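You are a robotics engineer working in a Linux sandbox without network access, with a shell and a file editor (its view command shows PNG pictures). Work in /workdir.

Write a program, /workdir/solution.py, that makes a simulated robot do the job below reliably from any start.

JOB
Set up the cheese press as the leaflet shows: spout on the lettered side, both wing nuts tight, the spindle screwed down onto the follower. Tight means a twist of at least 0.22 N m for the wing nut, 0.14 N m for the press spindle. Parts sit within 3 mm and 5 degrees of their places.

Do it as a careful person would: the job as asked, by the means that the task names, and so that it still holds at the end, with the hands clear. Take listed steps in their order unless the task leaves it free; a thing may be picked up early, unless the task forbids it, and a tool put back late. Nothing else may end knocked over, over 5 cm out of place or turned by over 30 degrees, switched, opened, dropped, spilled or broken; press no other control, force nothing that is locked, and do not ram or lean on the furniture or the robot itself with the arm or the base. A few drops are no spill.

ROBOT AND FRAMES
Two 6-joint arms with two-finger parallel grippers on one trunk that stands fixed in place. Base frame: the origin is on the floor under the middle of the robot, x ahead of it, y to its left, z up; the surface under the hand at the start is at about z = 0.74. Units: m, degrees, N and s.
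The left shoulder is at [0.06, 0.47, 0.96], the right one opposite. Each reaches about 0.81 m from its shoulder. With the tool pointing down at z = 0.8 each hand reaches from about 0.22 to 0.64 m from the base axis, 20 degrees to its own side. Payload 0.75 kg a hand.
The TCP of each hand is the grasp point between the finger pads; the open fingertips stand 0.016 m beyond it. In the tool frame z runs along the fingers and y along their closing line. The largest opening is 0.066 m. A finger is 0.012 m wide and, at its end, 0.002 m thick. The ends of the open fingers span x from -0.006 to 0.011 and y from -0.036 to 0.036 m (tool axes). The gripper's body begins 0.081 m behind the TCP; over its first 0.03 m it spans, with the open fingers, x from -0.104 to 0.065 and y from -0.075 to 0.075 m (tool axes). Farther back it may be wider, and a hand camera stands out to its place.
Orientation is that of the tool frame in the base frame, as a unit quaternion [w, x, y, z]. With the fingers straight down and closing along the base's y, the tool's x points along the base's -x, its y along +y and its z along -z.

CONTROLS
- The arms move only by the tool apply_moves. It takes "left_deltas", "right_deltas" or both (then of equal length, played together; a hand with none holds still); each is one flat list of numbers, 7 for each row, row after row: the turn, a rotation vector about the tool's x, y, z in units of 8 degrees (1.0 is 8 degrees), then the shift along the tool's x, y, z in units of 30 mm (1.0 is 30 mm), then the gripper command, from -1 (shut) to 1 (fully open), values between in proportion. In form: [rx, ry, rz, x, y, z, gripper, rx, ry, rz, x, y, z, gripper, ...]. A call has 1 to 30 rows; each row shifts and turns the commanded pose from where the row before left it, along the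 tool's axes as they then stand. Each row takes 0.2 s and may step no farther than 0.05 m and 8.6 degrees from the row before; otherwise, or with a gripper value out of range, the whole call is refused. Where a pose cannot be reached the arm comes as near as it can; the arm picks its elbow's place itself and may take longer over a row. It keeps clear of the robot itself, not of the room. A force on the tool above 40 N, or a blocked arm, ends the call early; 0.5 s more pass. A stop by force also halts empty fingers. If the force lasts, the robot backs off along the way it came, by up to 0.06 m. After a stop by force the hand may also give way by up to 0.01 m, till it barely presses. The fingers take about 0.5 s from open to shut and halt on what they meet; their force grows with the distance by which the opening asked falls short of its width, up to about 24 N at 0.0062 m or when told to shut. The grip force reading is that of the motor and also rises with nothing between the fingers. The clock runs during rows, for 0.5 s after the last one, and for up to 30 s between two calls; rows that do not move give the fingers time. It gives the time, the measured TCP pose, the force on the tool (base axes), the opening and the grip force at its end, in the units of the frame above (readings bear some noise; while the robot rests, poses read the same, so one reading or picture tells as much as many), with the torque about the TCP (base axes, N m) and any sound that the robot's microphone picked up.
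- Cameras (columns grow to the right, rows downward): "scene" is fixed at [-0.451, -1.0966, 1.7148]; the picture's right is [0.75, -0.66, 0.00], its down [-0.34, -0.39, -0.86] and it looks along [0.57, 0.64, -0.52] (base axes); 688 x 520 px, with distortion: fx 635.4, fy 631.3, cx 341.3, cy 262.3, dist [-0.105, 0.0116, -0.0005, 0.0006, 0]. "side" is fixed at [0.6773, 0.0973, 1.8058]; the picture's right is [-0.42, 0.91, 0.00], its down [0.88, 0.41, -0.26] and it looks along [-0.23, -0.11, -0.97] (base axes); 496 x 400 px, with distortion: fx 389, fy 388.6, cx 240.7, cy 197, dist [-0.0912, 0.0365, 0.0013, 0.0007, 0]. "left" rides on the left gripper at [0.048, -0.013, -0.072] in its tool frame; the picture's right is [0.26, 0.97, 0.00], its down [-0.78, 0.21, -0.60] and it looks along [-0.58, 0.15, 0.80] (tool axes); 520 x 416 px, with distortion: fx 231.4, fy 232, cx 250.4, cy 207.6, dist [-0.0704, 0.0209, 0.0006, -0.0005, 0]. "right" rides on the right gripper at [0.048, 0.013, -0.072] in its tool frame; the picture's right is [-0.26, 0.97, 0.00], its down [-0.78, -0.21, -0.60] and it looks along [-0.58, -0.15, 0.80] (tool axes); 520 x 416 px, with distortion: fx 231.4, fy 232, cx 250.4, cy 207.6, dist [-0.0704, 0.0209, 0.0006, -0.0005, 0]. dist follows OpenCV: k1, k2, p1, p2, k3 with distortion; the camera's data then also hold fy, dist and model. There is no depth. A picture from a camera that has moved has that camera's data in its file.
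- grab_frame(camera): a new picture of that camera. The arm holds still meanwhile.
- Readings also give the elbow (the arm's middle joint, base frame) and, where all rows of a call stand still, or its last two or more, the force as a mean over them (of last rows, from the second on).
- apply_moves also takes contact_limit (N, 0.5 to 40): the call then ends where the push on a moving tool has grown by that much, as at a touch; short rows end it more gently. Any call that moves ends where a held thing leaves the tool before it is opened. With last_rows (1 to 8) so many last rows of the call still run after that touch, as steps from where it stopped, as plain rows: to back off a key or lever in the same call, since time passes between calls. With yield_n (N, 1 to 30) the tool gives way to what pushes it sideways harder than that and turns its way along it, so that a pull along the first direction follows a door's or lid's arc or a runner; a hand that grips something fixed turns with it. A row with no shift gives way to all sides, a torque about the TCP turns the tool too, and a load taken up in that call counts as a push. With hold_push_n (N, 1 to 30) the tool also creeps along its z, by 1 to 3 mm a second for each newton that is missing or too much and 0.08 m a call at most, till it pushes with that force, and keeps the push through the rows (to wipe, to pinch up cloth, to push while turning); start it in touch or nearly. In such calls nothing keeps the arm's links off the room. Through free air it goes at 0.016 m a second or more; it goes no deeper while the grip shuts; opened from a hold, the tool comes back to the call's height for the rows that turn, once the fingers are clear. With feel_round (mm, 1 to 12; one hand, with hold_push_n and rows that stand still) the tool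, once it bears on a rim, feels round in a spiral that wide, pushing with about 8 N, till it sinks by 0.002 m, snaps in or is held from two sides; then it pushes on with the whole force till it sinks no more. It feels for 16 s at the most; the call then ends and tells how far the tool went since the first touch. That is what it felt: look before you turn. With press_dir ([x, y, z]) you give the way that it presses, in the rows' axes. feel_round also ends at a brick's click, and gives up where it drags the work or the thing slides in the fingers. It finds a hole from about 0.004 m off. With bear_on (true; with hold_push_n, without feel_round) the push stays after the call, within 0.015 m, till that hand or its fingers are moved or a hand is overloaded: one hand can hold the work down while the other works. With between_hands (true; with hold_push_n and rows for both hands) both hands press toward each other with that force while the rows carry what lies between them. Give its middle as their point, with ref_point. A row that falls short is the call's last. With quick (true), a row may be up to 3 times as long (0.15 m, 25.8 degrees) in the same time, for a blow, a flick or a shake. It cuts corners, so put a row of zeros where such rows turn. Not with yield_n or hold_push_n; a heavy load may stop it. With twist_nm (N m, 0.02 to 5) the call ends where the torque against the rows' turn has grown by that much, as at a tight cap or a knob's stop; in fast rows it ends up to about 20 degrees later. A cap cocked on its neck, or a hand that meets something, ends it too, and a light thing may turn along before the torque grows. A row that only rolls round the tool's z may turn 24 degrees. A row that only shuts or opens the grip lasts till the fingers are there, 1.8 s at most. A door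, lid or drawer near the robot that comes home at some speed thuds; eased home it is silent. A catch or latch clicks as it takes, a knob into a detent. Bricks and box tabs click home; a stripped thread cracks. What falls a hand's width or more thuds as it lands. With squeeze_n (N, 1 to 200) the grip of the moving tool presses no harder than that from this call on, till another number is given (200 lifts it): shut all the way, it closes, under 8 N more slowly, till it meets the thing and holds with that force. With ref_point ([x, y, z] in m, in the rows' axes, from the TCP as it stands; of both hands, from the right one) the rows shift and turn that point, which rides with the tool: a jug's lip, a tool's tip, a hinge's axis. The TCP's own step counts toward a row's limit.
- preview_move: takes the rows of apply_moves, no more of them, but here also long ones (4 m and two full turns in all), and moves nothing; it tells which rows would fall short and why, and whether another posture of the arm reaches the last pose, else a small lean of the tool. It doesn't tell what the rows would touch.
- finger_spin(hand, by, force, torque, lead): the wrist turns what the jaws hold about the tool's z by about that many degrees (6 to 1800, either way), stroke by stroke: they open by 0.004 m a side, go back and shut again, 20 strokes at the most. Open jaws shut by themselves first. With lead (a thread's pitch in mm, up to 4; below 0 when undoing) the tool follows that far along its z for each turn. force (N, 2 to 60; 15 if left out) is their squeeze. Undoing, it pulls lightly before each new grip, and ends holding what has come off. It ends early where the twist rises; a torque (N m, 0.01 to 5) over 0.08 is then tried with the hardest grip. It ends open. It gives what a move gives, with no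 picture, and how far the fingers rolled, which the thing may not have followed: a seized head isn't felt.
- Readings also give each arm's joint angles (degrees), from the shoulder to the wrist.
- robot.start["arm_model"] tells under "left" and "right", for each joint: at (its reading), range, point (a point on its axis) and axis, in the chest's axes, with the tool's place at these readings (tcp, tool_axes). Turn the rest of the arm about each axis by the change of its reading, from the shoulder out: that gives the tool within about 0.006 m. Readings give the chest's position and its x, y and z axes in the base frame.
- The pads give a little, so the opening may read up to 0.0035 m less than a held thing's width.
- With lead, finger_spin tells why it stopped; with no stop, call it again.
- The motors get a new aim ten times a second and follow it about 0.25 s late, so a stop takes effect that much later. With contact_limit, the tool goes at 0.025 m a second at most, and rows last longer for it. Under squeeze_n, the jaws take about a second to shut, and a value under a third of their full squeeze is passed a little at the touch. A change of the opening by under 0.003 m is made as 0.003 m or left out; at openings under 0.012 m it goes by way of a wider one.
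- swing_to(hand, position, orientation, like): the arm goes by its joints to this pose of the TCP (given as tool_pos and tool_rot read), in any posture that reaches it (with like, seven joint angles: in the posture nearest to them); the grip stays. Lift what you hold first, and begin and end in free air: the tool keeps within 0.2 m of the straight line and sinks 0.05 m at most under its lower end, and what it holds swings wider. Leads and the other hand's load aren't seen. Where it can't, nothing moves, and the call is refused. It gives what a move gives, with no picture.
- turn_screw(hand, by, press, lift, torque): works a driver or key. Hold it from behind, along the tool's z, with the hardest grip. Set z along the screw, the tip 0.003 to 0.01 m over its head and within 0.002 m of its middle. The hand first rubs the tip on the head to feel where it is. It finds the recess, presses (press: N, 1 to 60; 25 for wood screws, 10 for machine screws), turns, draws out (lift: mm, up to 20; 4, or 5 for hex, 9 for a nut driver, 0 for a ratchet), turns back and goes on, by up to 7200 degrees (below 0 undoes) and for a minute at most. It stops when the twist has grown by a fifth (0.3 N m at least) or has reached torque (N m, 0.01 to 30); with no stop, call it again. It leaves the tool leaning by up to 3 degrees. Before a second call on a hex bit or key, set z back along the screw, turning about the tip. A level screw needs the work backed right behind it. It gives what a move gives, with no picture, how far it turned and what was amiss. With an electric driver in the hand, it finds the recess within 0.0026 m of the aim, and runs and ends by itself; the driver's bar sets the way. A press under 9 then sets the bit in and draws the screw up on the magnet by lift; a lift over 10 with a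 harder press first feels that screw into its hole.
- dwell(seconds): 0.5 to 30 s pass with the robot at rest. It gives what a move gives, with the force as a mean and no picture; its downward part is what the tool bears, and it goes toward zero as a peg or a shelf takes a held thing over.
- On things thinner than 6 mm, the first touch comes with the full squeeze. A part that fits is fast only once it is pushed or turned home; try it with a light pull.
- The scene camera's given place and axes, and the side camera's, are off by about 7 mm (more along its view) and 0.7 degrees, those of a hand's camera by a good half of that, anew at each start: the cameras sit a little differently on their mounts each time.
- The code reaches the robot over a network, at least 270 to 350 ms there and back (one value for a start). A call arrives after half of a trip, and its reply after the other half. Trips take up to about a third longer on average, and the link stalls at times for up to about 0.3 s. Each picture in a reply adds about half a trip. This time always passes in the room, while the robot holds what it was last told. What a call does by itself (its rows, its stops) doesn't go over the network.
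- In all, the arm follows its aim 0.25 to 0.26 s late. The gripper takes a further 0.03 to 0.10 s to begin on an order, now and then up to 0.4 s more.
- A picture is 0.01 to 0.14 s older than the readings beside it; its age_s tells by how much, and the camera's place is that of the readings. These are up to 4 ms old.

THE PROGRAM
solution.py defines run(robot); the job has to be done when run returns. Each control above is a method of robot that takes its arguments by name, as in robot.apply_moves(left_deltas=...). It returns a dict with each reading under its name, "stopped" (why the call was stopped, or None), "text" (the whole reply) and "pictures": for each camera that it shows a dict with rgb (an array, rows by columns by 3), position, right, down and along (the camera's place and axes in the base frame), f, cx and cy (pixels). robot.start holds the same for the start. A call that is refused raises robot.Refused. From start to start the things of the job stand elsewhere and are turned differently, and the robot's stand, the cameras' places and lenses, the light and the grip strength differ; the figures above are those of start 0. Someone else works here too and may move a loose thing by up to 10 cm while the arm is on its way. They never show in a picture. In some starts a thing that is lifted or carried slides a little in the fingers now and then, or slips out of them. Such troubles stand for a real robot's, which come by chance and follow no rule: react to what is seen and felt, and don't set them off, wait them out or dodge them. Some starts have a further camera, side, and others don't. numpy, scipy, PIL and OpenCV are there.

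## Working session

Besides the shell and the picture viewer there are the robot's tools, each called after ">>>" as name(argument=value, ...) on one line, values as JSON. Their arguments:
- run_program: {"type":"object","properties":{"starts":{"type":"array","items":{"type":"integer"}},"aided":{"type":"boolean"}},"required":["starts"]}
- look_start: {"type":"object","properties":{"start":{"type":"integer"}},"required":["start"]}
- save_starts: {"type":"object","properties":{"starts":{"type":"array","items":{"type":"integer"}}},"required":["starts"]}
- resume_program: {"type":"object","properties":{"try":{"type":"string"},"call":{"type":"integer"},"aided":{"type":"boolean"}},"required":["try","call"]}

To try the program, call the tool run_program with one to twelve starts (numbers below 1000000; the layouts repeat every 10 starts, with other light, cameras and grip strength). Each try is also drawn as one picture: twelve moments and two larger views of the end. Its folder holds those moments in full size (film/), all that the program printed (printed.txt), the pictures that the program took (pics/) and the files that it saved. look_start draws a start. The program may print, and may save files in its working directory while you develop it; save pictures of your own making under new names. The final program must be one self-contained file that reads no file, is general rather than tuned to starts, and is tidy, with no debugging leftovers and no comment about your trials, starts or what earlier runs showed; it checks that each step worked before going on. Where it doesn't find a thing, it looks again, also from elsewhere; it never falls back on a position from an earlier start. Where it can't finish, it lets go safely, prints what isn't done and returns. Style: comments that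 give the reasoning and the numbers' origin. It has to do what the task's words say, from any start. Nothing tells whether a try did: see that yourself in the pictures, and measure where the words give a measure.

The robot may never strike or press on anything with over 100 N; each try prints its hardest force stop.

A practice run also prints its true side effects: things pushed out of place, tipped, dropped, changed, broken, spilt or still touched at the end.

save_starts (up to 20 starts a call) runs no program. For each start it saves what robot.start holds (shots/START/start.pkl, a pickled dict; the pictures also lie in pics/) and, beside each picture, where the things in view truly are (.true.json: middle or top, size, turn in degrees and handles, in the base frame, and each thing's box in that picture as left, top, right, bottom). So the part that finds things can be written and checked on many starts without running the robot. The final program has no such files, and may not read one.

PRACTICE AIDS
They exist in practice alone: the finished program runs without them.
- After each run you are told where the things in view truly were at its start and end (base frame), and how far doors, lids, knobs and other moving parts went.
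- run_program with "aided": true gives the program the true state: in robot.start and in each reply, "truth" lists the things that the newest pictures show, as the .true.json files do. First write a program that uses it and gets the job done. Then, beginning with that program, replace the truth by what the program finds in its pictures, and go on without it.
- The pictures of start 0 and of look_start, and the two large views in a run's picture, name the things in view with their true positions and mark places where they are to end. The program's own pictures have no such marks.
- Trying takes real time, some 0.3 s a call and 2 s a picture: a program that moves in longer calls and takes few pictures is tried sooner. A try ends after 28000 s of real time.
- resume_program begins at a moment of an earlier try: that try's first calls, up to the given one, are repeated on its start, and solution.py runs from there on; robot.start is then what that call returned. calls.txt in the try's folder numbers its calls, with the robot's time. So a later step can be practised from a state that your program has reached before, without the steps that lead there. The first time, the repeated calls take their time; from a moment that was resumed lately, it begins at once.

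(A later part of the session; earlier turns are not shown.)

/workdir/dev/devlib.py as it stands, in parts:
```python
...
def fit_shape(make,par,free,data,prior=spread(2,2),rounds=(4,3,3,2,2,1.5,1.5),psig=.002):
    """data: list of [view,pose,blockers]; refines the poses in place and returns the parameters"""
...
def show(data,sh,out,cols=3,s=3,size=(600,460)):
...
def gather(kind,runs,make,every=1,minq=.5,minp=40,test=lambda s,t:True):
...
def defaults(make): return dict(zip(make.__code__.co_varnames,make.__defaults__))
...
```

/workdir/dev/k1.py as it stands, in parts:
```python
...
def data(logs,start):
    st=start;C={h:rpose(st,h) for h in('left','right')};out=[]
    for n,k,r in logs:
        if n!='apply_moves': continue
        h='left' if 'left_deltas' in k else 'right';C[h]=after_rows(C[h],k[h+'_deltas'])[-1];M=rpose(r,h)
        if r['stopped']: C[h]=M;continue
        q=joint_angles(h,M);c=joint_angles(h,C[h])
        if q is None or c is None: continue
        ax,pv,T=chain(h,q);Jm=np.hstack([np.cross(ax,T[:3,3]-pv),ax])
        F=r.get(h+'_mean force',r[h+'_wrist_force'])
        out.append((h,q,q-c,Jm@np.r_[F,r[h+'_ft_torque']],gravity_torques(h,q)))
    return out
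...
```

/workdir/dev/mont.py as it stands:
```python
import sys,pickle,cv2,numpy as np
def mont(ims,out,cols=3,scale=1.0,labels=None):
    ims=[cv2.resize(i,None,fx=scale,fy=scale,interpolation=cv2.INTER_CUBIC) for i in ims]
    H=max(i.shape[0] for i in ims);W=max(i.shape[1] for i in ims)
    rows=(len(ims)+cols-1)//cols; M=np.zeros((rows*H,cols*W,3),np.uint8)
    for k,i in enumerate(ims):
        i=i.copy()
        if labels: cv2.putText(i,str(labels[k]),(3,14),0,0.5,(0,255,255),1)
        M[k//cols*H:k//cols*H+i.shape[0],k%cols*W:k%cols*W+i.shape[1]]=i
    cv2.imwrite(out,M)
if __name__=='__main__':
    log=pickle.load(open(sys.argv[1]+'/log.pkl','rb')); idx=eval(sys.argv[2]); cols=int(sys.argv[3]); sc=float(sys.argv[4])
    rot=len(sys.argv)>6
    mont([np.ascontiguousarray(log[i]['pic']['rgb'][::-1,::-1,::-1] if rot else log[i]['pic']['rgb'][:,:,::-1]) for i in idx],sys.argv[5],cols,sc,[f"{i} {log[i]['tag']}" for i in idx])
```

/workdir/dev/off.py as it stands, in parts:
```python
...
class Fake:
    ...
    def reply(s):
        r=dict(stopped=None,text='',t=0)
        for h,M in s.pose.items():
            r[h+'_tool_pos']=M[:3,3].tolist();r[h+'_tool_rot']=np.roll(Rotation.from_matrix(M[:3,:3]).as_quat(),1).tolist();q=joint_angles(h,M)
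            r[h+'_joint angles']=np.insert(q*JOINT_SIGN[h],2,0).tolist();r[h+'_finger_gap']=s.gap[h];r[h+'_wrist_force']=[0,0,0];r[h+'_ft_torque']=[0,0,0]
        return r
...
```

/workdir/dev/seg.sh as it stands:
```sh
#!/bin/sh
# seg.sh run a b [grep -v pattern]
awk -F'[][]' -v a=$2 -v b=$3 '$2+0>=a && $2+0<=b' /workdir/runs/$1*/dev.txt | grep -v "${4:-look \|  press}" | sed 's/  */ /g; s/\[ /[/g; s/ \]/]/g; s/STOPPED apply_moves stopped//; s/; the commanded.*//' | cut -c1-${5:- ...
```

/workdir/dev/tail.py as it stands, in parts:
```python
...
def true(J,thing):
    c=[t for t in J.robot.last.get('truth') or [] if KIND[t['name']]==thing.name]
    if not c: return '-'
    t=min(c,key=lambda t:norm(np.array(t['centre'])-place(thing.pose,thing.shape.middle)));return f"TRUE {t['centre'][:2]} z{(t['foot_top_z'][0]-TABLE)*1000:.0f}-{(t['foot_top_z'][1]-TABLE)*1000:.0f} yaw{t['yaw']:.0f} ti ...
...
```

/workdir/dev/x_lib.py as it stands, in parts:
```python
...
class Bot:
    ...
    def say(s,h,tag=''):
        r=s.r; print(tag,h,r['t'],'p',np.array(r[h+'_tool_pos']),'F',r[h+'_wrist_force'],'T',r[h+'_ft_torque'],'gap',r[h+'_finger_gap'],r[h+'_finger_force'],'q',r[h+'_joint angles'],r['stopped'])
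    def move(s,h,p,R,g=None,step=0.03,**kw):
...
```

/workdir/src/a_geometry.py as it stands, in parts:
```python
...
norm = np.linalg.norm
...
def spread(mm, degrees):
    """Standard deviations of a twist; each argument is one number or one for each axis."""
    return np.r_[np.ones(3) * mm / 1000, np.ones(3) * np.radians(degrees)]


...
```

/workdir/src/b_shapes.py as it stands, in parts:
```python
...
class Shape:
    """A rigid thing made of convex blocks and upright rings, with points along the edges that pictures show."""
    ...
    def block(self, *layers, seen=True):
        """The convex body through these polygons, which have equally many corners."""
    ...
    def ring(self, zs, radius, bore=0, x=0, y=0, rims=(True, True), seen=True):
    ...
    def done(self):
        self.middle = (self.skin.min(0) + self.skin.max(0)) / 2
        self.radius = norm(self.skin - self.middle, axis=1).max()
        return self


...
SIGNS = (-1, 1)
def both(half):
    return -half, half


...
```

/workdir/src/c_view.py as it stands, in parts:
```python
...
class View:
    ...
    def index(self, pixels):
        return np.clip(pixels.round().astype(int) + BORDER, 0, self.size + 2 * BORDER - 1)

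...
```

```bash
cd /workdir; ls shots/0 shots/0/pics; python3 - <<'E'
import json,glob,numpy as np
for s in range(10):
    T={}
    for f in glob.glob(f'shots/{s}/pics/*.true.json'):
        j=json.load(open(f))
        L=j if isinstance(j,list) else j.get('things') or j.get('truth') or list(j.values())[0]
        for t in L: T[(t['name'],tuple(t['centre']))]=t
    out=[]
    for (n,c),t in sorted(T.items()):
        if any(k in n for k in ('tube','nut','spindle','washer','crossbar')):
            v=np.array(c[:2])-[.06,-.47];out.append(f"{n.split()[-1][:3]}({c[0]:.2f},{c[1]:.2f}) d{np.hypot(*v):.2f} t{t['tilt']}")
    print(s,' '.join(out))
E
sh dev/seg.sh 021_start33 481 640 "look \|peck\|  at" 110 | head -70
```

```text
shots/0:
pics
start.pkl

shots/0/pics:
000_left.json
000_left.png
000_left.true.json
000_right.json
000_right.png
000_right.true.json
000_scene.json
000_scene.png
000_scene.true.json
000_side.json
000_side.png
000_side.true.json
0 cro(0.35,0.01) d0.57 t0 tub(0.58,-0.29) d0.55 t0 tub(0.58,-0.22) d0.58 t0 spi(0.64,-0.20) d0.64 t90 was(0.47,-0.29) d0.45 t0 was(0.47,-0.22) d0.48 t0 nut(0.40,-0.38) d0.35 t90 nut(0.66,-0.32) d0.62 t90
1 cro(0.30,-0.08) d0.46 t0 tub(0.60,-0.32) d0.56 t0 tub(0.60,-0.25) d0.58 t0 spi(0.40,-0.40) d0.35 t90 was(0.48,-0.31) d0.45 t0 was(0.49,-0.24) d0.49 t0 nut(0.40,-0.24) d0.41 t90 nut(0.60,-0.43) d0.55 t90
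2 cro(0.37,-0.02) d0.55 t0 tub(0.56,-0.28) d0.54 t0 tub(0.57,-0.21) d0.57 t0 spi(0.68,-0.16) d0.70 t90 was(0.45,-0.28) d0.44 t0 was(0.46,-0.21) d0.47 t0 nut(0.37,-0.29) d0.35 t90 nut(0.54,-0.47) d0.48 t90
3 cro(0.31,-0.19) d0.37 t0 tub(0.58,-0.23) d0.58 t0 tub(0.59,-0.30) d0.55 t0 spi(0.61,-0.43) d0.55 t74 was(0.47,-0.23) d0.48 t0 was(0.47,-0.30) d0.45 t0 nut(0.46,-0.19) d0.48 t90 nut(0.66,-0.25) d0.64 t90
4 cro(0.32,0.02) d0.56 t0 tub(0.58,-0.29) d0.55 t0 tub(0.58,-0.22) d0.58 t0 spi(0.67,-0.21) d0.67 t90 was(0.47,-0.29) d0.45 t0 was(0.47,-0.22) d0.48 t0 nut(0.39,-0.26) d0.39 t90 nut(0.61,-0.45) d0.55 t90
5 cro(0.37,0.03) d0.59 t0 tub(0.55,-0.30) d0.51 t0 tub(0.56,-0.23) d0.55 t0 spi(0.46,-0.35) d0.41 t90 was(0.43,-0.28) d0.42 t0 was(0.45,-0.21) d0.47 t0 nut(0.41,-0.15) d0.47 t90 nut(0.65,-0.20) d0.64 t90
6 cro(0.38,0.05) d0.61 t0 tub(0.52,-0.28) d0.50 t0 tub(0.52,-0.21) d0.53 t0 spi(0.32,-0.32) d0.30 t74 was(0.41,-0.27) d0.40 t0 was(0.41,-0.20) d0.44 t0 nut(0.36,-0.42) d0.30 t90 nut(0.62,-0.39) d0.57 t90
7 cro(0.31,-0.01) d0.52 t0 tub(0.58,-0.24) d0.57 t0 tub(0.58,-0.17) d0.60 t0 spi(0.50,-0.39) d0.45 t90 was(0.47,-0.24) d0.47 t0 was(0.47,-0.17) d0.51 t0 nut(0.40,-0.33) d0.37 t90 nut(0.60,-0.39) d0.54 t90
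8 cro(0.35,-0.10) d0.47 t0 tub(0.60,-0.22) d0.59 t0 tub(0.60,-0.29) d0.57 t0 spi(0.65,-0.30) d0.62 t90 was(0.49,-0.22) d0.49 t0 was(0.49,-0.29) d0.46 t0 nut(0.48,-0.40) d0.43 t90 nut(0.49,-0.47) d0.43 t90
9 cro(0.33,-0.04) d0.51 t0 tub(0.60,-0.21) d0.60 t0 tub(0.60,-0.28) d0.58 t0 spi(0.69,-0.27) d0.66 t74 was(0.49,-0.21) d0.50 t0 was(0.49,-0.28) d0.47 t0 nut(0.49,-0.45) d0.43 t90 nut(0.57,-0.42) d0.52 t126
[481] seated tube [0.1 0.7 1.] [0.3 0.2 -88.6] TRUE [0.318, -0.043] z35-160 yaw-56 tilt0
[481] t 976.5
[481] CHECKPOINT tubes call 481
[482] TAKE crossbar right lean 0 [-15.9578 32.6478 104.6748 3.2069 41.533 -15.1234]
[494] took 0.0333 [-0. -0.1 1.2] [-0.5 -0. -0.2]
[515] press [0.3 1.1 10.4] 0 [0.3 1.2 2.3] 0.0333
[516] press [0.8 -0. 4.7] 0.0 [0.3 1.6 1.6] 0.0333
[517] press [0.6 -0.1 -1.1] 0 [0.9 -0.2 2.7] 0.0333
[519] pressed [0.3 -1.5 -21.8] [-0.4 -0.1 0.]
[530] press [1.4 -0.2 21.2] 4.2 [-0.8 -2.1 16.5] 0.0175
[531] press [-0.5 -1.3 10.] 0.3 [-0.3 -1.1 0.2] 0.0171
[532] press [0.4 0.7 3.2] 0 [0. 0.8 2.4] 0.0171
[533] press [0.7 0.9 1.1] 2.7 [0.5 0.1 15.8] 0.0171
[534] press [0.7 1. 1.1] 6.3 [-1.3 -0.4 18.2] 0.0171
[539] seated crossbar [0.3 -0.2 0.8] [0.2 -0.8 -0.1] TRUE [0.307, -0.137] z159-180 yaw83 tilt0
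[539] t 1087.7
[539] CHECKPOINT bar call 539
[541] TAKE washer right lean 0 [28.3206 38.7321 88.5113 3.4697 51.6632 26.0995]
[550] took 0.0248 [0.9 -0.1 0.1] [-0.2 -0.8 -0.]
[562] press [1.1 0.2 13.4] 0 [0.2 -0.4 3.3] 0.0248
[563] press [0.6 0.2 7.6] 0 [1.1 0.2 3.3] 0.0248
[564] press [0.2 0. 2.1] 0 [0.1 1.7 2.6] 0.0248
[565] press [-0.2 -0. -1.8] 0 [0.9 0.5 1.7] 0.0248
[567] pressed [-0.6 -0.4 -23.1] [-0.1 -0. -0.1]
[583] press [1.8 1.5 1.] 4.2 [-1. -1.1 18.] 0.0171
[588] seated washer [0.6 -0. 0.5] [0. 1.5 179.9] TRUE [0.296, -0.231] z179-184 yaw-83 tilt0
[588] t 1184.1
[588] CHECKPOINT washer1 call 588
[590] TAKE washer right lean 0 [20.2744 34.4933 96.8376 3.4658 47.4756 24.1154]
[600] took 0.0248 [0.2 -0.2 -0.4] [-0.1 -0.9 -0.]
[614] press [0.4 0.4 12.] 0.5 [0.9 0.8 2.7] 0.0248
[615] press [0.5 0.4 3.9] 0.2 [0.1 0.2 4.4] 0.0248
[616] press [0.3 0.5 -1.6] 0 [-1.2 -0.4 5.1] 0.0248
[618] pressed [0.3 0.5 -21.7] [-0.1 -0.1 0.4]
[629] press [1.1 1.6 1.5] 3.0 [0.4 0.8 14.] 0.0171
[634] seated washer [0.7 0.6 0.4] [-0.3 -0.4 105.4] TRUE [0.319, -0.042] z180-184 yaw-77 tilt0
[634] t 1275.6
[634] CHECKPOINT washers call 634
[637] TAKE nut right lean 30 [23.1452 54.942 65.2236 -17.4766 32.2697 -142.6216]
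```

```bash
cd /workdir; cat > dev/rel.py <<'E'
# rel.py RUN: true poses of tray, mold and follower against the base, whenever they change
import pickle,glob,sys,numpy as np
for f in sorted(glob.glob(f'/workdir/runs/{sys.argv[1]}*/log.pkl')):
    L=pickle.load(open(f,'rb'));T={};last={};out=[]
    for i,(n,k,r) in enumerate(L):
        for t in r.get('truth') or []: T[t['name'].split()[-1]]=t
        if 'base' not in T or n!='grab_frame': continue
        now={t['name'].split()[-1] for t in r.get('truth') or []}
        b=T['base'];a=np.radians(b['yaw']);R=np.array([[np.cos(a),np.sin(a)],[-np.sin(a),np.cos(a)]])
        for nm in T:
            if nm in now and 'base' in now and nm in sys.argv[2].split(','):
                t=T[nm];d=R@(np.array(t['centre'][:2])-b['centre'][:2])*1000
                y=(t['yaw']-b['yaw']+180)%360-180
                v=np.r_[d,y*(nm=='tray'),(t['foot_top_z'][0]-.74)*1000]
                if np.hypot(*d)<35 and (nm not in last or abs(v-last[nm]).max()>1.4): last[nm]=v;out.append(f'{i+1}:{nm[:3]}({d[0]:.0f},{d[1]:.0f}) z{v[3]:.0f}'+(f' y{y:.0f}' if nm=='tray' else ''))
    print(f.split('/')[-2],' '.join(out))
E
python3 - <<'E'
import pickle
L=pickle.load(open('/workdir/runs/021_start33/log.pkl','rb'))
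print({t['name'] for n,k,r in L for t in r.get('truth') or []})
E
python3 dev/rel.py 021 tray; grep -h "seated tray\|seated mold\|seated foll" runs/021_start3[5689]/dev.txt | sed 's/  */ /g'
```

```text
{'cheese press base', 'pillar tube', 'crossbar', 'press parts board', 'press spindle', 'cheese press leaflet', 'press washer', 'whey tray', 'wooden follower', 'wing nut', 'cheese mold'}
021_start30 123:tra(-3,-23) z65 y0 127:tra(-1,-24) z59 y0 130:tra(-1,-22) z49 y0 131:tra(-1,-22) z47 y0 133:tra(-2,-21) z35 y0 189:tra(0,-22) z35 y0 231:tra(2,-21) z35 y-1 278:tra(0,-22) z35 y0 446:tra(-0,-20) z35 y0 474:tra(-2,-22) z35 y0 496:tra(-3,-22) z35 y-1
021_start31 100:tra(-3,-19) z65 y2 104:tra(1,-24) z57 y2 107:tra(0,-22) z48 y1 110:tra(0,-21) z35 y0 113:tra(1,-20) z32 y2 116:tra(-1,-22) z35 y0 119:tra(2,-19) z32 y2 122:tra(0,-23) z34 y-1 164:tra(1,-21) z35 y0 215:tra(0,-23) z35 y1 298:tra(-1,-22) z35 y1 309:tra(1,-21) z35 y0
021_start32 197:tra(-1,-21) z68 y2 201:tra(0,-23) z59 y1 204:tra(0,-22) z48 y0 207:tra(-1,-22) z35 y0 216:tra(1,-21) z35 y-1 324:tra(2,-22) z35 y-1 356:tra(1,-21) z35 y0 360:tra(0,-19) z35 y0 372:tra(2,-21) z35 y2
021_start33 117:tra(3,22) z69 y-179 121:tra(-1,22) z57 y-179 124:tra(-2,23) z45 y-179 127:tra(0,22) z39 y-179 130:tra(1,21) z35 y179 133:tra(0,22) z35 y-180 263:tra(-0,20) z35 y-180 284:tra(-2,22) z35 y-180 306:tra(0,21) z35 y-180 308:tra(1,20) z35 y179 310:tra(1,19) z35 y-180 312:tra(0,20) z35 y179 318:tra(-0,19) z35 y-180
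021_start34 
021_start35 138:tra(-0,-22) z68 y0 142:tra(-2,-20) z61 y-1 145:tra(-2,-20) z48 y-1 151:tra(1,-20) z49 y-1 154:tra(-0,-22) z43 y3 157:tra(2,-19) z48 y1 160:tra(0,-21) z35 y0 237:tra(-2,-20) z35 y1 263:tra(0,-21) z35 y0 298:tra(1,-23) z35 y1 319:tra(3,-22) z35 y2 323:tra(4,-22) z35 y4
021_start36 140:tra(1,-22) z63 y0 144:tra(-3,-20) z55 y0 147:tra(-0,-21) z46 y0 150:tra(-1,-22) z35 y0 235:tra(0,-20) z35 y-1
021_start37 104:tra(4,-23) z69 y6 108:tra(0,-21) z59 y0 111:tra(0,-21) z46 y0 114:tra(0,-23) z35 y-1 123:tra(0,-21) z35 y0 129:tra(-0,-24) z35 y0 171:tra(-1,-22) z35 y0 234:tra(-2,-21) z35 y0 269:tra(-2,-22) z35 y0
021_start38 159:tra(2,20) z64 y-180 163:tra(1,23) z62 y-180 166:tra(-0,21) z45 y-179 169:tra(1,21) z35 y-180 172:tra(-0,23) z35 y-180 184:tra(-1,21) z35 y-180 309:tra(-1,21) z35 y179 313:tra(1,20) z35 y179 334:tra(-1,21) z35 y179 342:tra(-1,21) z35 y177
021_start39 207:tra(3,23) z70 y-179 211:tra(1,21) z57 y-180 214:tra(1,22) z46 y-180 217:tra(-1,22) z35 y-180 220:tra(2,20) z35 y177 223:tra(1,20) z33 y179 226:tra(-1,21) z34 y-180 289:tra(1,20) z35 y-178 384:tra(-1,20) z35 y-177 388:tra(-4,21) z35 y-176
[170] seated tray [-0.4 -0.5 0.2] [-0.1 0. 1.1] TRUE [0.338, 0.024] z35-55 yaw177 tilt0
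[201] seated mold [-0.6 0. 1.1] [-0.1 -0.3 44.8] TRUE [0.337, 0.002] z39-124 yaw46 tilt0
[250] seated follower [-0.4 0.4 1.2] [ 0.8 -2.3 178.2] TRUE [0.337, 0.002] z97-142 yaw83 tilt0
[160] seated tray [-0.5 0.2 0.5] [ 0. 0. -0.1] TRUE [0.347, -0.004] z35-55 yaw-17 tilt0
[193] seated mold [-0.9 -0.7 0.8] [ 0.1 0.3 76.9] TRUE [0.353, 0.016] z39-124 yaw-174 tilt0
[245] seated follower [0.3 2.3 0.3] [ 4.5 -3.9 13.2] TRUE [0.355, 0.018] z97-142 yaw176 tilt0
[191] seated tray [1. 0.6 0.1] [ 0.4 -0.4 -0. ] TRUE [0.327, -0.037] z35-55 yaw-1 tilt0
[230] seated mold [ 0.7 -0.5 1.1] [ 0.1 0.2 -30. ] TRUE [0.328, -0.016] z39-124 yaw-42 tilt0
[274] seated follower [ 1.5 -0.1 -2.4] [-1.8 1. 0.2] TRUE [0.327, -0.016] z97-142 yaw-70 tilt0
[233] seated tray [ 1.9 -0.1 0.3] [ 0.2 -0. -0.2] TRUE [0.369, 0.029] z35-55 yaw150 tilt0
[277] seated mold [2. 2.2 0.7] [-0.1 -0.3 45. ] TRUE [0.358, 0.009] z39-124 yaw-8 tilt0
[318] seated mold [-0.2 -0.4 1.3] [-0.2 0.2 44.7] TRUE [0.361, 0.009] z39-124 yaw-1 tilt0
[358] seated follower [-1. 0. 1.] [ 0.5 1. -30.2] TRUE [0.362, 0.009] z97-142 yaw6 tilt0
```

```bash
cd /workdir; sh dev/seg.sh 021_start35 305 354 "look " 150; sh dev/seg.sh 021_start39 372 394 "look " 150; for s in 30 31 32 33 34 35 36 37 38 39; do python3 - <<E
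import sys;sys.path.insert(0,'dev')
from devlib import *
import pickle
L=pickle.load(open('/workdir/runs/021_start$s/log.pkl','rb'))
c=[int(l.split()[-1]) for l in open('/workdir/runs/021_start$s/dev.txt') if 'CHECKPOINT nearleft' in l][0]
B=[t for n,k,r in L[:c] for t in r.get('truth') or [] if t['name']=='cheese press base']
b=B[-1];p=np.array(b['centre'][:2]);a=np.radians(b['yaw']);r=p+np.outer([-1,1],[np.cos(a),np.sin(a)])*.095
print($s,'first',B[0]['centre'][:2],B[0]['yaw'],'->',p,b['yaw'],'left',norm(p-[.06,.47]).round(3),'rods',norm(r-[.06,-.47],axis=1).round(3),'call',c,'plans',sum('plan' in l and int(l[1:l.index(']')])<=c for l in open('/workdir/runs/021_start$s/dev.txt')))
E
done
```

```text
[315] drag [-2.7 4.1 -2.1] [0.3 0.1 0.2] corr [-0.3 3.5 -0.] [-0. -0. -0.] creep 1.5 0.0055 [6.4 10.8 -8.5]
[317] drag [-7.8 3.5 -1.7] [0.1 0.3 1.2] corr [0.9 2.2 0.] [-0. -0. -0.4] creep 1.7 0.0055 [5.9 12.1 -10.6]
[319] drag [-3.5 3.4 1.9] [0.2 -0.3 0.8] corr [1.3 3.3 0.] [-0. -0. -0.7] creep 2.7 0.0055 [3.6 11.5 -8.6]
[321] drag [2.9 0.8 4.5] [0.3 -0.4 -0.5] corr [3.4 0.4 0.2] [-0.1 0.1 -1.5] creep 0.7 0.0055 [5.1 12. -8.7]
[323] drag [6.5 -0.5 3.8] [0.8 -0.6 -0.4] corr [3.3 2.1 0.1] [-0.1 0.1 -1.6] creep 0.8 0.0055 [4.8 11.5 -6.]
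[325] drag [6.5 -0.8 3.5] [0.6 0. -1.] corr [-0.3 2.8 0.1] [-0.1 -0.1 0.4] creep 1.2 0.0055 [8.4 4.8 9.]
[329] plan [(0, array([0.288, -0.216]))]
[340] drag [-7.6 10. 2.4] [0.6 -0.6 1.5] corr [0. 1.9 0.2] [-0.2 0.1 -0.8] creep 0.7 0.0055 [4.9 11.8 -6.]
[342] drag [-3. 2.6 2.9] [0.7 0. 0.7] corr [-2.7 2.3 0.2] [-0.1 0.1 1.8] creep 0.8 0.0055 [1.9 11.3 -7.6]
[344] drag [0.1 0.3 1.9] [0.7 -0.3 0.4] corr [-2.1 2.8 0.3] [-0. -0.1 1.3] creep 1.1 0.0057 [2.1 10.1 -2.]
[346] drag [0.6 0.5 2.4] [0.6 -0.4 0.5] corr [-0.9 2.6 0.1] [-0. -0. 0.6] creep 1.2 0.0057 [2.7 10.5 -1.1]
[348] drag [-0.7 -0.4 3.] [0.3 -0.2 0.] corr [-0.6 2.5 0.2] [-0. -0. 0.2] creep 1.3 0.0057 [3.3 8.8 -1.6]
[350] drag [-0.7 -0.7 2.7] [-0.7 -0.2 0.9] corr [0.2 2. 0.] [-0. -0. -0.1] creep 0.8 0.0055 [-6.5 -4.4 10.6]
[354] plan []
[354] t 776.4
[354] CHECKPOINT near call 354
[354] TAKE tube right lean 4 [27.3568 45.355 57.5278 -3.4297 73.6739 -3.7557]
[372] drag [-0.6 -1.4 -2.3] [-0.3 -0.3 0.2] corr [1.8 -1.4 -0.] [0.1 0. 0.3] creep 0.7 0.0055 [9.6 7. -6.7]
[374] drag [-2. -0.8 -2.9] [-0.2 0. 0.8] corr [1.2 1. 0.1] [-0.1 0.1 -0.2] creep 0.6 0.0055 [9. 6.8 -9.]
[376] drag [-5.2 0.2 -2.7] [-0.4 -0. 1.2] corr [1.2 -0.4 0.] [-0. 0.1 0.1] creep 0.7 0.0055 [7.3 7.1 -10.5]
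[378] drag [-6.4 2.7 -1.7] [-0.4 -0. 1.7] corr [1.5 -0.4 0.1] [-0. 0.1 0.1] creep 0.7 0.0055 [3. 7.7 -12.2]
[380] drag [-2.9 1. 0.9] [-0.2 -0.3 0.9] corr [1.4 -0.1 0.1] [0. 0.1 0.1] creep 0.9 0.0055 [5.2 8.7 -11.6]
[382] drag [0.9 -0.9 3.2] [0.1 -0.4 0.7] corr [1.7 0. -0.] [0. 0.1 -0.1] creep 1.0 0.0055 [2.9 8.8 -10.]
[384] drag [1.8 -0.3 3.3] [0.3 -0.4 0.3] corr [2.5 -0.3 0.1] [0. 0.1 -0.5] creep 1.0 0.0055 [7.1 9.4 -6.8]
[386] drag [0.7 0.1 2.] [0.5 -0.2 -0.2] corr [1.9 -0.5 -0.1] [-0. -0. -0.] creep 0.7 0.0055 [6.1 9.5 -7.5]
[388] drag [0.3 -0.7 1.7] [0.2 -0.3 0.2] corr [3.1 0.6 0.] [0.1 -0. -1.] creep 1.3 0.0055 [5. 8.9 -6.1]
[390] drag [-0.1 -1.1 1.8] [0.2 -0.1 -0.1] corr [0.8 -0.2 -0.] [0. 0. 0.4] creep 1.2 0.0055 [3.5 1.2 7.1]
[394] plan []
[394] t 830.9
[394] CHECKPOINT near call 394
[394] TAKE tube right lean 8 [19.715 45.9932 56.3642 -1.1124 68.6709 9.5371]
30 first [0.55, 0.002] -94.0 -> [0.371 0.043] -33.0 left 0.528 rods [0.61  0.604] call 108 plans 3
31 first [0.53, -0.023] 154.0 -> [0.347 0.   ] 174.0 left 0.551 rods [0.598 0.517] call 86 plans 2
32 first [0.539, -0.033] -90.0 -> [ 0.336 -0.003] 177.0 left 0.548 rods [0.592 0.506] call 185 plans 5
33 first [0.537, -0.013] -91.0 -> [0.355 0.011] -24.0 left 0.546 rods [0.56  0.584] call 105 plans 4
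34 first [0.558, -0.011] 79.0 -> [0.359 0.008] 158.0 left 0.55 rods [0.588 0.555] call 133 plans 4
35 first [0.571, 0.032] -179.0 -> [0.336 0.003] 176.0 left 0.542 rods [0.596 0.513] call 110 plans 3
36 first [0.547, 0.009] -90.0 -> [0.354 0.016] -16.0 left 0.541 rods [0.551 0.6  ] call 124 plans 4
37 first [0.538, 0.017] -84.0 -> [0.362 0.071] -32.0 left 0.5 rods [0.631 0.622] call 93 plans 2
38 first [0.538, -0.023] -133.0 -> [ 0.327 -0.015] 179.0 left 0.554 rods [0.58  0.488] call 145 plans 5
39 first [0.563, -0.025] -99.0 -> [0.36 0.01] -30.0 left 0.549 rods [0.571 0.577] call 191 plans 7
```

```bash
cd /workdir; cat > dev/ev.py <<'E'
# ev.py RUNglob: slips, sounds, stops
import pickle,glob,sys,numpy as np,re
for f in sorted(glob.glob(f'/workdir/runs/{sys.argv[1]}*/log.pkl')):
    L=pickle.load(open(f,'rb'));txt=open(f.replace('log.pkl','dev.txt')).read().split('\n')
    takes=[(int(l[1:l.index(']')]),l.split()[2]) for l in txt if '] TAKE' in l]
    for i,(n,k,r) in enumerate(L):
        if 'left the tool' in (r.get('stopped') or ''):
            c,nm=([t for t in takes if t[0]<=i] or [(0,'?')])[-1];side='left' if 'left_deltas' in k else 'right'
            g=[j for j in range(c,i) if L[j][0]=='apply_moves' and L[j][1].get(side+'_deltas',[0])[-1]==-1]
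            g=g[0] if g else i
            def tr(j): return [(t['centre'],t['tilt']) for t in L[j][2].get('truth') or [] if nm in t['name'] and np.hypot(*(np.array(t['centre'][:2])-r[side+'_tool_pos'][:2]))<.3]
            print(f.split('/')[-2][4:],i+1,nm,'dt',round(r['t']-L[g][2]['t'],1),'gap',L[g][2][side+'_finger_gap'],'ff',L[g][2][side+'_finger_force'],'grip z',L[g][2][side+'_tool_pos'][2],'->',r[side+'_tool_pos'],r['stopped'][:18],'/',len(k[side+'_deltas'])//7,'then',tr(min(i+3,len(L)-1)))
E
python3 dev/ev.py 021; python3 dev/ev.py 013; python3 dev/ev.py 011; grep -c "not where it was" runs/021*/dev.txt; grep -h "not where it was" runs/021*/dev.txt runs/013*/dev.txt | tr '\n' ';'
```

```text
start31 329 tube dt 2.6 gap 0.0193 ff 22.9 grip z 0.865 -> [0.6002, -0.3204, 0.9068] stopped in row 7 ( / 7 then [([0.601, -0.25, 0.812], 0), ([0.596, -0.32, 0.812], 0)]
start32 737 nut dt 2.2 gap 0.0137 ff 27.9 grip z 0.7591 -> [0.4182, -0.5683, 0.7985] stopped in row 6 ( / 7 then [([0.432, -0.565, 0.751], 0), ([0.544, -0.472, 0.749], 90)]
start32 756 nut dt 6.2 gap 0.0164 ff 27.9 grip z 0.7606 -> [0.4412, -0.4887, 0.8357] stopped in row 9 ( / 30 then [([0.472, -0.482, 0.748], 126), ([0.544, -0.472, 0.749], 90)]
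start33 650 nut dt 10.3 gap 0.0143 ff 33.0 grip z 0.7597 -> [0.4399, -0.5496, 0.7803] stopped in row 4 ( / 11 then [([0.442, -0.561, 0.749], 90)]
start33 887 nut dt 191.5 gap 0.0161 ff 32.8 grip z 0.7607 -> [0.3107, -0.0391, 0.9526] stopped in row 19  / 19 then [([0.314, -0.029, 0.935], 0), ([0.26, -0.211, 0.935], 0)]
start34 144 tray dt 11.2 gap 0.0016 ff 33.1 grip z 0.7609 -> [0.3112, -0.0842, 1.0113] stopped in row 26  / 30 then [([0.346, -0.116, 0.773], 163)]
start35 118 tray dt 2.2 gap 0.002 ff 25.3 grip z 0.7609 -> [0.398, 0.2284, 0.8006] stopped in row 5 ( / 7 then [([0.387, 0.268, 0.75], 0)]
start38 691 nut dt 15.9 gap 0.0441 ff 26.2 grip z 0.7597 -> [0.4585, -0.5512, 0.7527] stopped in row 11  / 11 then [([0.467, -0.531, 0.751], 0), ([0.48, -0.399, 0.759], 90)]
start0 229 follower dt 12.9 gap 0.0078 ff 17.9 grip z 0.8462 -> [0.3622, -0.1415, 0.8479] stopped in row 5 ( / 5 then [([0.344, -0.028, 0.859], 0)]
start1 55 crossbar dt 16.7 gap 0.0054 ff 11.9 grip z 0.8349 -> [0.2721, 0.0179, 0.8378] stopped in row 4 ( / 4 then []
start4 48 crossbar dt 51.6 gap 0.0333 ff 26.9 grip z 0.7622 -> [0.4664, -0.1121, 0.837] stopped in row 4 ( / 5 then []
runs/021_start30/dev.txt:3
runs/021_start31/dev.txt:0
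runs/021_start32/dev.txt:0
runs/021_start33/dev.txt:0
runs/021_start34/dev.txt:0
runs/021_start35/dev.txt:0
runs/021_start36/dev.txt:3
runs/021_start37/dev.txt:0
runs/021_start38/dev.txt:4
runs/021_start39/dev.txt:0
[687] TROUBLE the tube is not where it was;    raise Trouble(f'the {thing.name} is not where it was');<run_path>.Trouble: the tube is not where it was;[249] TROUBLE the follower is not where it was;    raise Trouble(f'the {thing.name} is not where it was');<run_path>.Trouble: the follower is not where it was;[925] TROUBLE the spindle is not where it was;[931] TROUBLE the spindle is not where it was;    raise Trouble(f'the {thing.name} is not where it was');<run_path>.Trouble: the spindle is not where it was;[53] TROUBLE the base is not where it was;[321] TROUBLE the follower is not where it was;[290] TROUBLE the mold is not where it was;[36] TROUBLE the crossbar is not where it was;[270] TROUBLE the mold is not where it was;
```

```bash
cd /workdir; sh dev/seg.sh 021_start30 671 720 "xxx" 130 | head -30; sh dev/seg.sh 021_start38 921 940 "xxx" 130 | head -16;  cd dev; python3 oc.py 021_start38 "range(922,932)" 4 2 spindle 90
```

```text
[671] TROUBLE the tube does not go into its place
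[675] look 279 right tub96
[677] down [1.9 1.1 -1.] [0.4 -0.2 0.2] [2.3 -0.1 -0.8] TRUE [0.468, -0.541] z0-125 yaw125 tilt1
[682] look 280 right bas94 boa100 tub77
[684] look 281 right boa100
[684] found 0 [0.3831 -0.3696 0.74] TRUE [0.469, -0.542] z0-124 yaw125 tilt0
[685] TAKE tube right lean 4 [17.9687 9.5171 120.5585 -2.9577 48.4001 101.624]
[687] look 282 right boa91 nut64 tub18
[687] TROUBLE the tube is not where it was
[689] look 283 right bas98 boa81 nut78 tub48
[691] look 284 right bas88 boa92 tip70
[693] look 285 right bas96 boa95 tra72 tub25
[921] look 295 right bas96 boa98 cro87 tra65 mol49 tub83 fol73 nut67 was65 was72 nut88
[921] t 1852.4
[921] CHECKPOINT nuts call 921
[923] look 296 right bas72 boa92 spi72
[923] TAKE spindle right lean 14 [14.7067 62.765 43.3971 -3.7796 59.2972 57.4755]
[925] look 297 right boa80 spi52
[925] TROUBLE the spindle is not where it was
[927] look 298 right bas64 boa91 spi73
[929] look 299 right bas79 boa91 spi73
[929] TAKE spindle right lean 14 [14.6677 62.7193 43.4819 -3.5825 59.276 56.7985]
[931] look 300 right boa78 spi53
[931] TROUBLE the spindle is not where it was
[933] look 301 right bas71 boa90 spi71
[933] Traceback (most recent call last):
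[933] end 2659 s real 304 cpu
```

View /workdir/v/o.png

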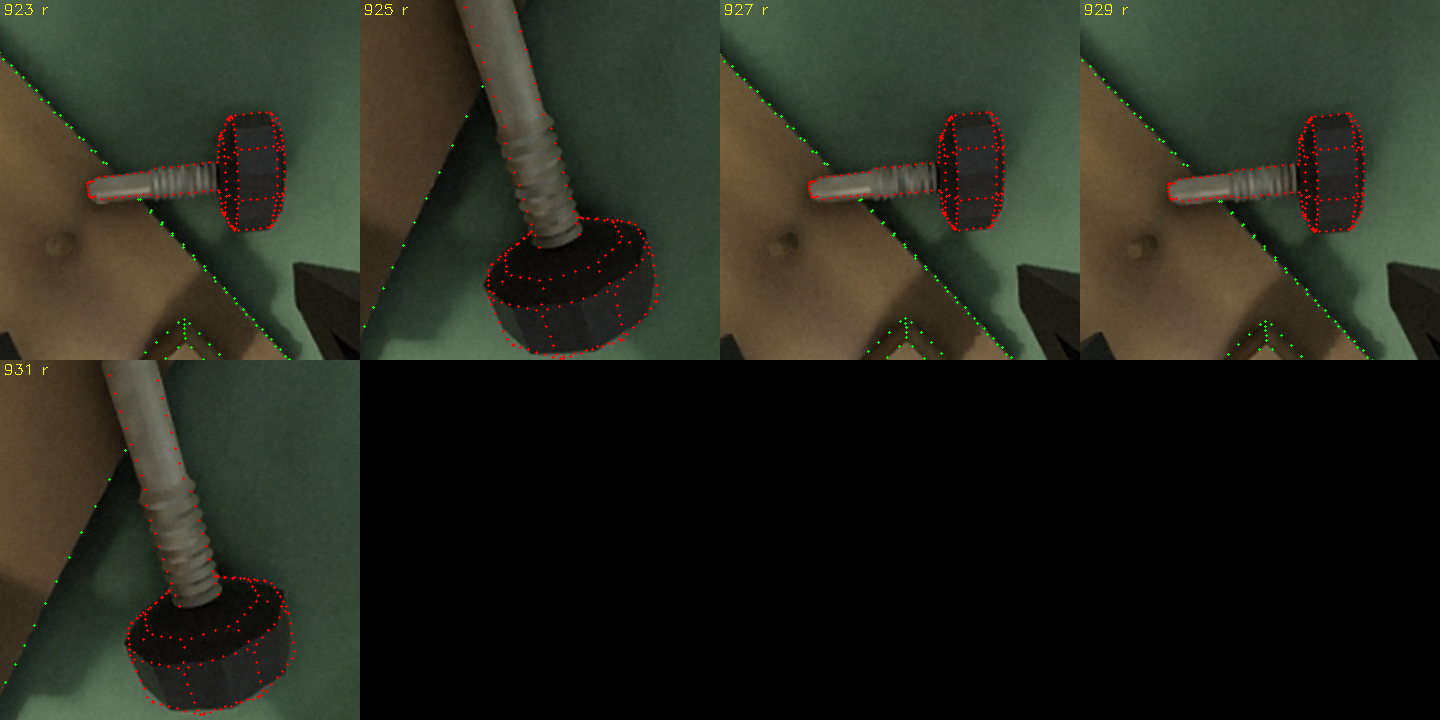

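```bash
cd /workdir; sh dev/seg.sh 021_start33 634 745 "  press\|stroke\|step" 120 | grep -v "look.*left" | head -60; cd dev; cat devlib.py
```

```text
[634] look 202 right bas95 boa98 cro93 tra84 mol49 tub78 fol39 tip94 was87
[634] at washer 179.3 [1.1 1.1 -1.1] 0.0658 TRUE [0.319, -0.042] z180-184 yaw-77 tilt0
[634] seated washer [0.7 0.6 0.4] [-0.3 -0.4 105.4] TRUE [0.319, -0.042] z180-184 yaw-77 tilt0
[634] t 1275.6
[634] CHECKPOINT washers call 634
[637] look 203 right boa94 spi81 nut79 nut69
[637] TAKE nut right lean 30 [23.1452 54.942 65.2236 -17.4766 32.2697 -142.6216]
[640] look 204 right boa100 nut87
[643] look 205 right nut77
[647] look 206 right nut71
[647] took 0.0143 [0.8 -0.4 -0.9] [-0.6 -0.4 2.2]
[649] look 207 right nut89
[650]  in row 4 (right hand): the held thing left the tool
[650] TROUBLE the nut slipped out of the fingers
[656] look 208 right boa100 spi78 nut66
[658] look 209 right boa98 spi75 nut91
[658] TAKE nut right lean 40 [-27.0788 26.2099 139.042 132.4807 27.2357 17.4782]
[661] look 210 right boa94 spi67 nut79
[664] look 211 right boa95 nut76
[668] look 212 right boa95 spi65 nut80
[668] took 0.0444 [-2. -0.1 -0.5] [-0.3 0.1 0.9]
[671] look 213 right bas83 boa95 tra91 spi78 nut61
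[673] down [-0.1 -0.2 -0.2] [0.1 0.3 -0.2] [1.3 -0.3 -0.6] TRUE [0.463, -0.553] z0-24 yaw140 tilt1
[678] look 214 right boa98 spi76 nut76
[678] found 0 [0.4615 -0.558 0.7401] TRUE [0.463, -0.553] z0-23 yaw140 tilt0
[678] TAKE nut right lean 0 [-13.2022 31.5816 106.9304 3.5588 40.0618 28.4656]
[680] look 215 right nut67
[684] look 216 right nut60
[690] look 217 right nut75
[690] took 0.0164 [1.7 -0.1 -0.4] [0.3 2.5 -0.3]
[693] look 218 right bas91 cro97 tra82 mol61 tub72 fol47 was100 nut72
[699] look 221 right bas100 cro98 tra79 mol56 tub90 fol47 was100 nut64
[699] at nut 216.1 [1.1 0.4 -0.9] 0.0164 TRUE [0.296, -0.232] z215-240 yaw8 tilt2
[702] look 223 right bas100 cro97 tra81 mol59 tub66 fol56 was92 nut75
[702] at nut 207.2 [-2.7 -3.1 15.2] 0.0164 TRUE [0.296, -0.233] z205-229 yaw8 tilt2
[702] peck [3.3 -1.8 1.5] [0.4 -4.1 0.1]
[705] look 225 right bas100 cro98 tra81 mol52 tub86 fol51 was94 nut74
[705] at nut 206.8 [-2.2 -2.4 16.9] 0.0164 TRUE [0.294, -0.232] z204-230 yaw8 tilt3
[705] peck [-0.1 -0.3 1.1] [-0.2 0.4 -0.1]
[709] look 227 right bas98 cro99 tra84 mol52 tub95 fol56 was89 nut73
[709] at nut 198.9 [1.9 2.6 2.1] 0.0164 TRUE [0.295, -0.232] z197-222 yaw8 tilt3
[709] pressed [1.1 -0.3 -6.8] [0.1 0.2 0.1]
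[713] look 228 right bas86 boa100 cro87 tra86 mol68 tub96 nut84 was82 nut58
[713] first -84.42413478948043 [1.8 3.6 0.6] [0.03 -0.02 0.02] 0.1975647000667804 TRUE [0.295, -0.232] z196-220 yaw-52 t
[715] look 229 right bas92 boa98 cro100 tra82 mol51 nut86 nut73
[715] first -23.718323069027555 [1. 3.3 -0.7] [0.1 -0.17 0.06] 0.19902581749283277 TRUE [0.295, -0.232] z195-221 yaw-112
[717] look 230 right bas100 cro95 tra83 mol41 tub97 fol43 nut68
[717] first 36.00240784764435 [0.7 2.5 -1.9] [0.2 -0.17 -0.02] 0.19805654362471692 TRUE [0.295, -0.232] z194-220 yaw-172
[719] look 231 right bas100 boa99 cro92 tra92 mol58 nut86 nut57
[719] first 96.0703360972176 [2.8 2.5 -0.1] [0.16 -0.15 0.01] 0.19803168008137106 TRUE [0.295, -0.232] z195-220 yaw128 t
[723] look 232 right bas100 boa100 cro97 tra89 mol62 nut89 was86 nut65
[723] height 196.9 [-2.4 3.5 -0.2] [2.4 3.9 0.1]
[724] aimed roll 98.0 cmd 97.9 F [1.5 0.5 0.2] T [-0.15 0.07 0.] gap 0.0581 [1.3 0.1 216.5] [44.7 -174.3 0.3] TRUE [0.29
[730] look 233 right bas98 boa99 cro98 tra77 mol56 nut82 was96 nut78
[730] height 195.0 [-2.5 3.6 -0.2] [2.8 3.2 0.]
[731] aimed roll 96.0 cmd 96.1 F [2. 2.8 1.3] T [-0.16 0.11 0.01] gap 0.0581 [1.2 -0.8 214.1] [-46.8 173.7 0.2] TRUE [0.
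[737] look 234 right bas96 boa96 cro93 tra71 mol69 nut78 was90 nut73
[737] height 192.6 [-2.7 3.6 -0.2] [2.6 3.2 0.]
[738] aimed roll 93.0 cmd 93.0 F [-1.7 -0.4 -1.] T [0.14 -0.12 -0.03] gap 0.0581 [0.6 -0.7 212.1] [50.9 -172.5 -0.4] TRU
[742]  in row 19 (right hand): the torque grew by the amount asked
import sys,pickle,time,glob,json,os
sys.path.insert(0,'/workdir/dev')
for _f in sorted(glob.glob('/workdir/src/*.py')): exec(compile(open(_f).read(),_f,'exec'))
exec(open('/workdir/dev/draw.py').read())
from mont import mont
np.set_printoptions(precision=4, suppress=True, linewidth=200)
def load_pic(png):
    d=json.load(open(png[:-4]+'.json')); d['rgb']=np.ascontiguousarray(cv2.imread(png)[:,:,::-1]); return d
def run_pics(run): return [f for f in sorted(glob.glob(f'/workdir/runs/{run}/pics/*.png'),key=lambda f:int(os.path.basename(f).split('_')[0])) if not os.path.basename(f).startswith('000')]
def rpose(r,h):
    M=shift(r[h+'_tool_pos']);M[:3,:3]=Rotation.from_quat(np.roll(r[h+'_tool_rot'],-1)).as_matrix();return M
def after_rows(M,d):
    out=[]
    for row in np.reshape(d,(-1,7)):
        M=M@nudged(np.eye(4),np.r_[row[3:6]*.03,np.radians(row[:3]*8)]);out.append(M)
    return out
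class FakeRobot: pass
def run_truth(run):
    L=pickle.load(open(f'/workdir/runs/{run}/log.pkl','rb'));T={}
    for n,k,r in L:
        for t in r.get('truth') or []: T.setdefault((t['name'],tuple(np.round(t['centre'],2))),t)
    return list(T.values())
def snaps(run):
    run=os.path.basename(glob.glob(f'/workdir/runs/{run}*')[0]);S=pickle.load(open(f'/workdir/runs/{run}/snaps.pkl','rb'))
    F=run_pics(run);F=F[len(F)-sum(n=='grab_frame' for n,_,_ in pickle.load(open(f'/workdir/runs/{run}/log.pkl','rb'))):]
    for k,s in enumerate(S): s['file']=F[s.get('grab',k+1)-1]
    return S
def snap_view(s):
    v=View(load_pic(s['file']),Thing('cam',None,None,s['camera']));v.cover(fingers_shape(round(s['gap'],3)),s['hand']);return v
def fit_shape(make,par,free,data,prior=spread(2,2),rounds=(4,3,3,2,2,1.5,1.5),psig=.002):
    """data: list of [view,pose,blockers]; refines the poses in place and returns the parameters"""
    par=dict(par)
    for reach in rounds:
        sh=make(**par).done();alt=[make(**{**par,k:par[k]+1e-6}).done() for k in free];n=len(free);H=np.eye(n)/psig**2;g=np.zeros(n);keep=[];Q=[]
        for d in data:
            v,M,bl=d[:3];eye=place(inv(M),v.eye);L=sh.rounded(*sh.outline(eye),eye);P,uv,nr=v.outline(sh,M,bl)
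            if len(P)<10: continue
            idx=cKDTree(place(M,L)).query(P)[1];A=[]
            for a in alt:
                La=a.rounded(*a.outline(eye),eye);A.append(((v.project(place(M,La[idx]))-uv)*nr).sum(1)*1e6 if len(La)==len(L) else np.zeros(len(P)))
            A=np.array(A).T.reshape(len(P),n);B=np.einsum('ni,nij->nj',nr,v.flow(P,M[:3,3]));o,c=v.nearest_edges(uv,nr,reach)
            w=np.clip(c/.1,0,1)*(c>.03)/(1+(o/(.3*reach))**2)**2;Hb=np.linalg.inv(B.T@(B*w[:,None])+np.diag(1/prior**2));C=B.T@(A*w[:,None]);gb=B.T@(w*o)
            H+=A.T@(A*w[:,None])-C.T@Hb@C;g+=A.T@(w*o)-C.T@Hb@gb;keep.append((d,Hb,C,gb));Q.append(np.mean((abs(o)<1)&(c>.03)))
        st=np.linalg.solve(H,g) if n else np.zeros(0)
        for k,x in zip(free,st): par[k]+=x
        for d,Hb,C,gb in keep: d[1]=nudged(d[1],Hb@(gb-C@st))
    print({k:round(float(par[k]),5) for k in free},'sd',np.sqrt(np.diag(np.linalg.inv(H))).round(5),'Q',np.round(Q,2));return par
def show(data,sh,out,cols=3,s=3,size=(600,460)):
    ims=[]
    for d in data:
        v,M,bl=d[:3];im=cv2.resize(np.clip(v.image[:,:,::-1]*1.3,0,255).astype(np.uint8),None,fx=s,fy=s,interpolation=cv2.INTER_CUBIC);P,uv,nr=v.outline(sh,M,bl)
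        if not len(P): continue
        o,c=v.nearest_edges(uv,nr,2)
        for p,ok in zip(uv,(abs(o)<1)&(c>.03)): cv2.circle(im,tuple(((p+.5)*s*16-8).round().astype(int)),20,(0,255,0) if ok else (0,0,255),-1,cv2.LINE_AA,4)
        ims.append(cv2.getRectSubPix(im,size,tuple(np.clip(np.median(uv,0)*s,np.array(size)/2,np.array(im.shape[1::-1])-np.array(size)/2))))
    mont(ims,out,cols)
def gather(kind,runs,make,every=1,minq=.5,minp=40,test=lambda s,t:True):
    data=[]
    for run in runs:
        for s in snaps(run)[::every]:
            for i,t in enumerate(s['things']):
                if t[0]==kind and s['fits'].get(i,0)>minq and test(s,t):
                    v=snap_view(s);bl=[(SHAPES[o[0]],o[1]) for o in s['things'] if o is not t]
                    f=v.fit(make().done(),t[1],np.diag(spread(1,1)**2),bl);v.maps={}
                    if f.points>minp and f.quality>minq: data.append([v,nudged(t[1],f.twist),bl])
    return data
def defaults(make): return dict(zip(make.__code__.co_varnames,make.__defaults__))
def say(*a): print(*a)
def err(a,b):
    t=twist_between(a,b);return f'{(t[:3]*1000).round(1)} {np.degrees(t[3:]).round(1)}'
```

```bash
cd /workdir/dev; python3 oc.py 021_start33 "[643,668,671,684,698,699,708,709,723,737]" 5 3 nut 55
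```

```text
(no output)
```

View /workdir/v/o.png

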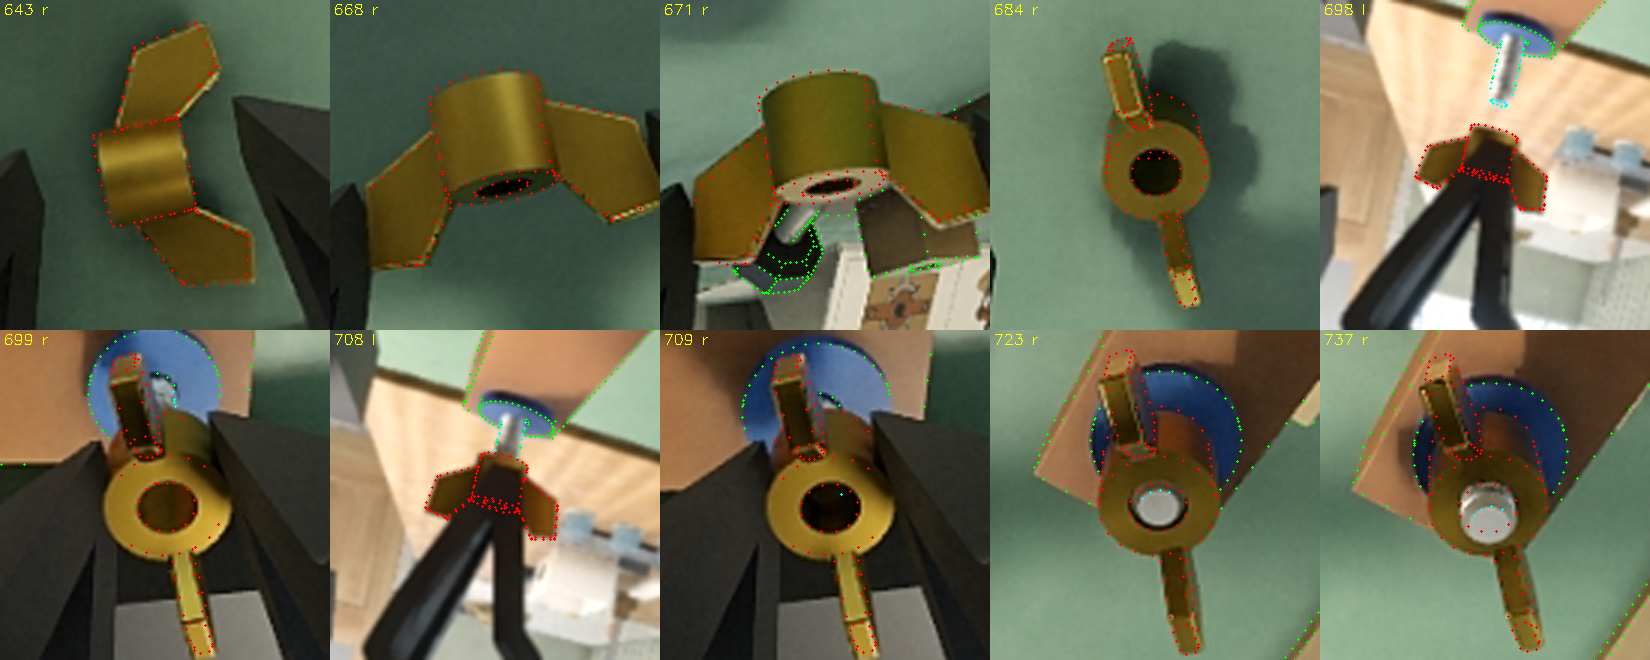

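```bash
cd /workdir/dev; cat > f5.py <<'E'
from devlib import *
def make(r=.0081,h=.0146,bore=.004,t=.0014,x1=.0209,z1=.0101,z2=.0209,x3=.0148,z3=.0228,z0=.0037,z4=.014,x2=.0226):
    shape = Shape(0.002).ring((0, h), r, bore)
    wing = (r-.0001, z0), (x1, z1), (x2, z2), (x3, z3), (r-.0001, z4)
    for sign in SIGNS:
        shape.block(*[[(sign * x, y, z) for x, z in wing] for y in both(t)])
    return shape
def test(s,t): return norm(s['camera'][:3,3]-t[1][:3,3])<.14
D=gather('nut',['021_start33','021_start38','021_start32'],make,1,.6,60,test);print(len(D))
P=fit_shape(make,defaults(make),['r','h','bore','t','x1','z1','z2','x3','z3','z0','z4'],D[:90],prior=spread(4,3))
show(D[:90:6],make(**P).done(),'/workdir/v/o.png',5,3,(320,320))
E
time python3 f5.py | cut -c1-600
```

```text
90
{'r': 0.00858, 'h': 0.014, 'bore': 0.00416, 't': 0.00156, 'x1': 0.02072, 'z1': 0.00941, 'z2': 0.02108, 'x3': 0.01447, 'z3': 0.0223, 'z0': 0.0031, 'z4': 0.01476} sd [0.     0.0001 0.     0.     0.0001 0.0001 0.0001 0.     0.0001 0.0001 0.0001] Q [0.89 0.9  0.89 0.78 0.86 0.88 0.79 0.91 0.83 0.88 0.79 0.86 0.92 0.88 0.78 0.79 0.87 0.85 0.83 0.83 0.88 0.78 0.72 0.87 0.86 0.81 0.81 0.87 0.86 0.9  0.87 0.85 0.81 0.84 0.83 0.77 0.74 0.77 0.88
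 0.88 0.88 0.82 0.83 0.87 0.85 0.86 0.81 0.92 0.86 0.93 0.82 0.88 0.91 0.82 0.87 0.85 0.83 0.83 0.75 0.79 0.8  0.9  0.83 0.81 0.85 0.84 0.8  0.79 0.86 0.86 0.9  0.85 0.9  0.88 0.84 0.86 0.87 0.78
 0.81 0.86 0.9  0.92 0.85 0.85 0.78 0.7  0.87 0.85 0.8  0.7 ]
real	0m28.717s
user	0m27.612s
sys	0m0.917s
```

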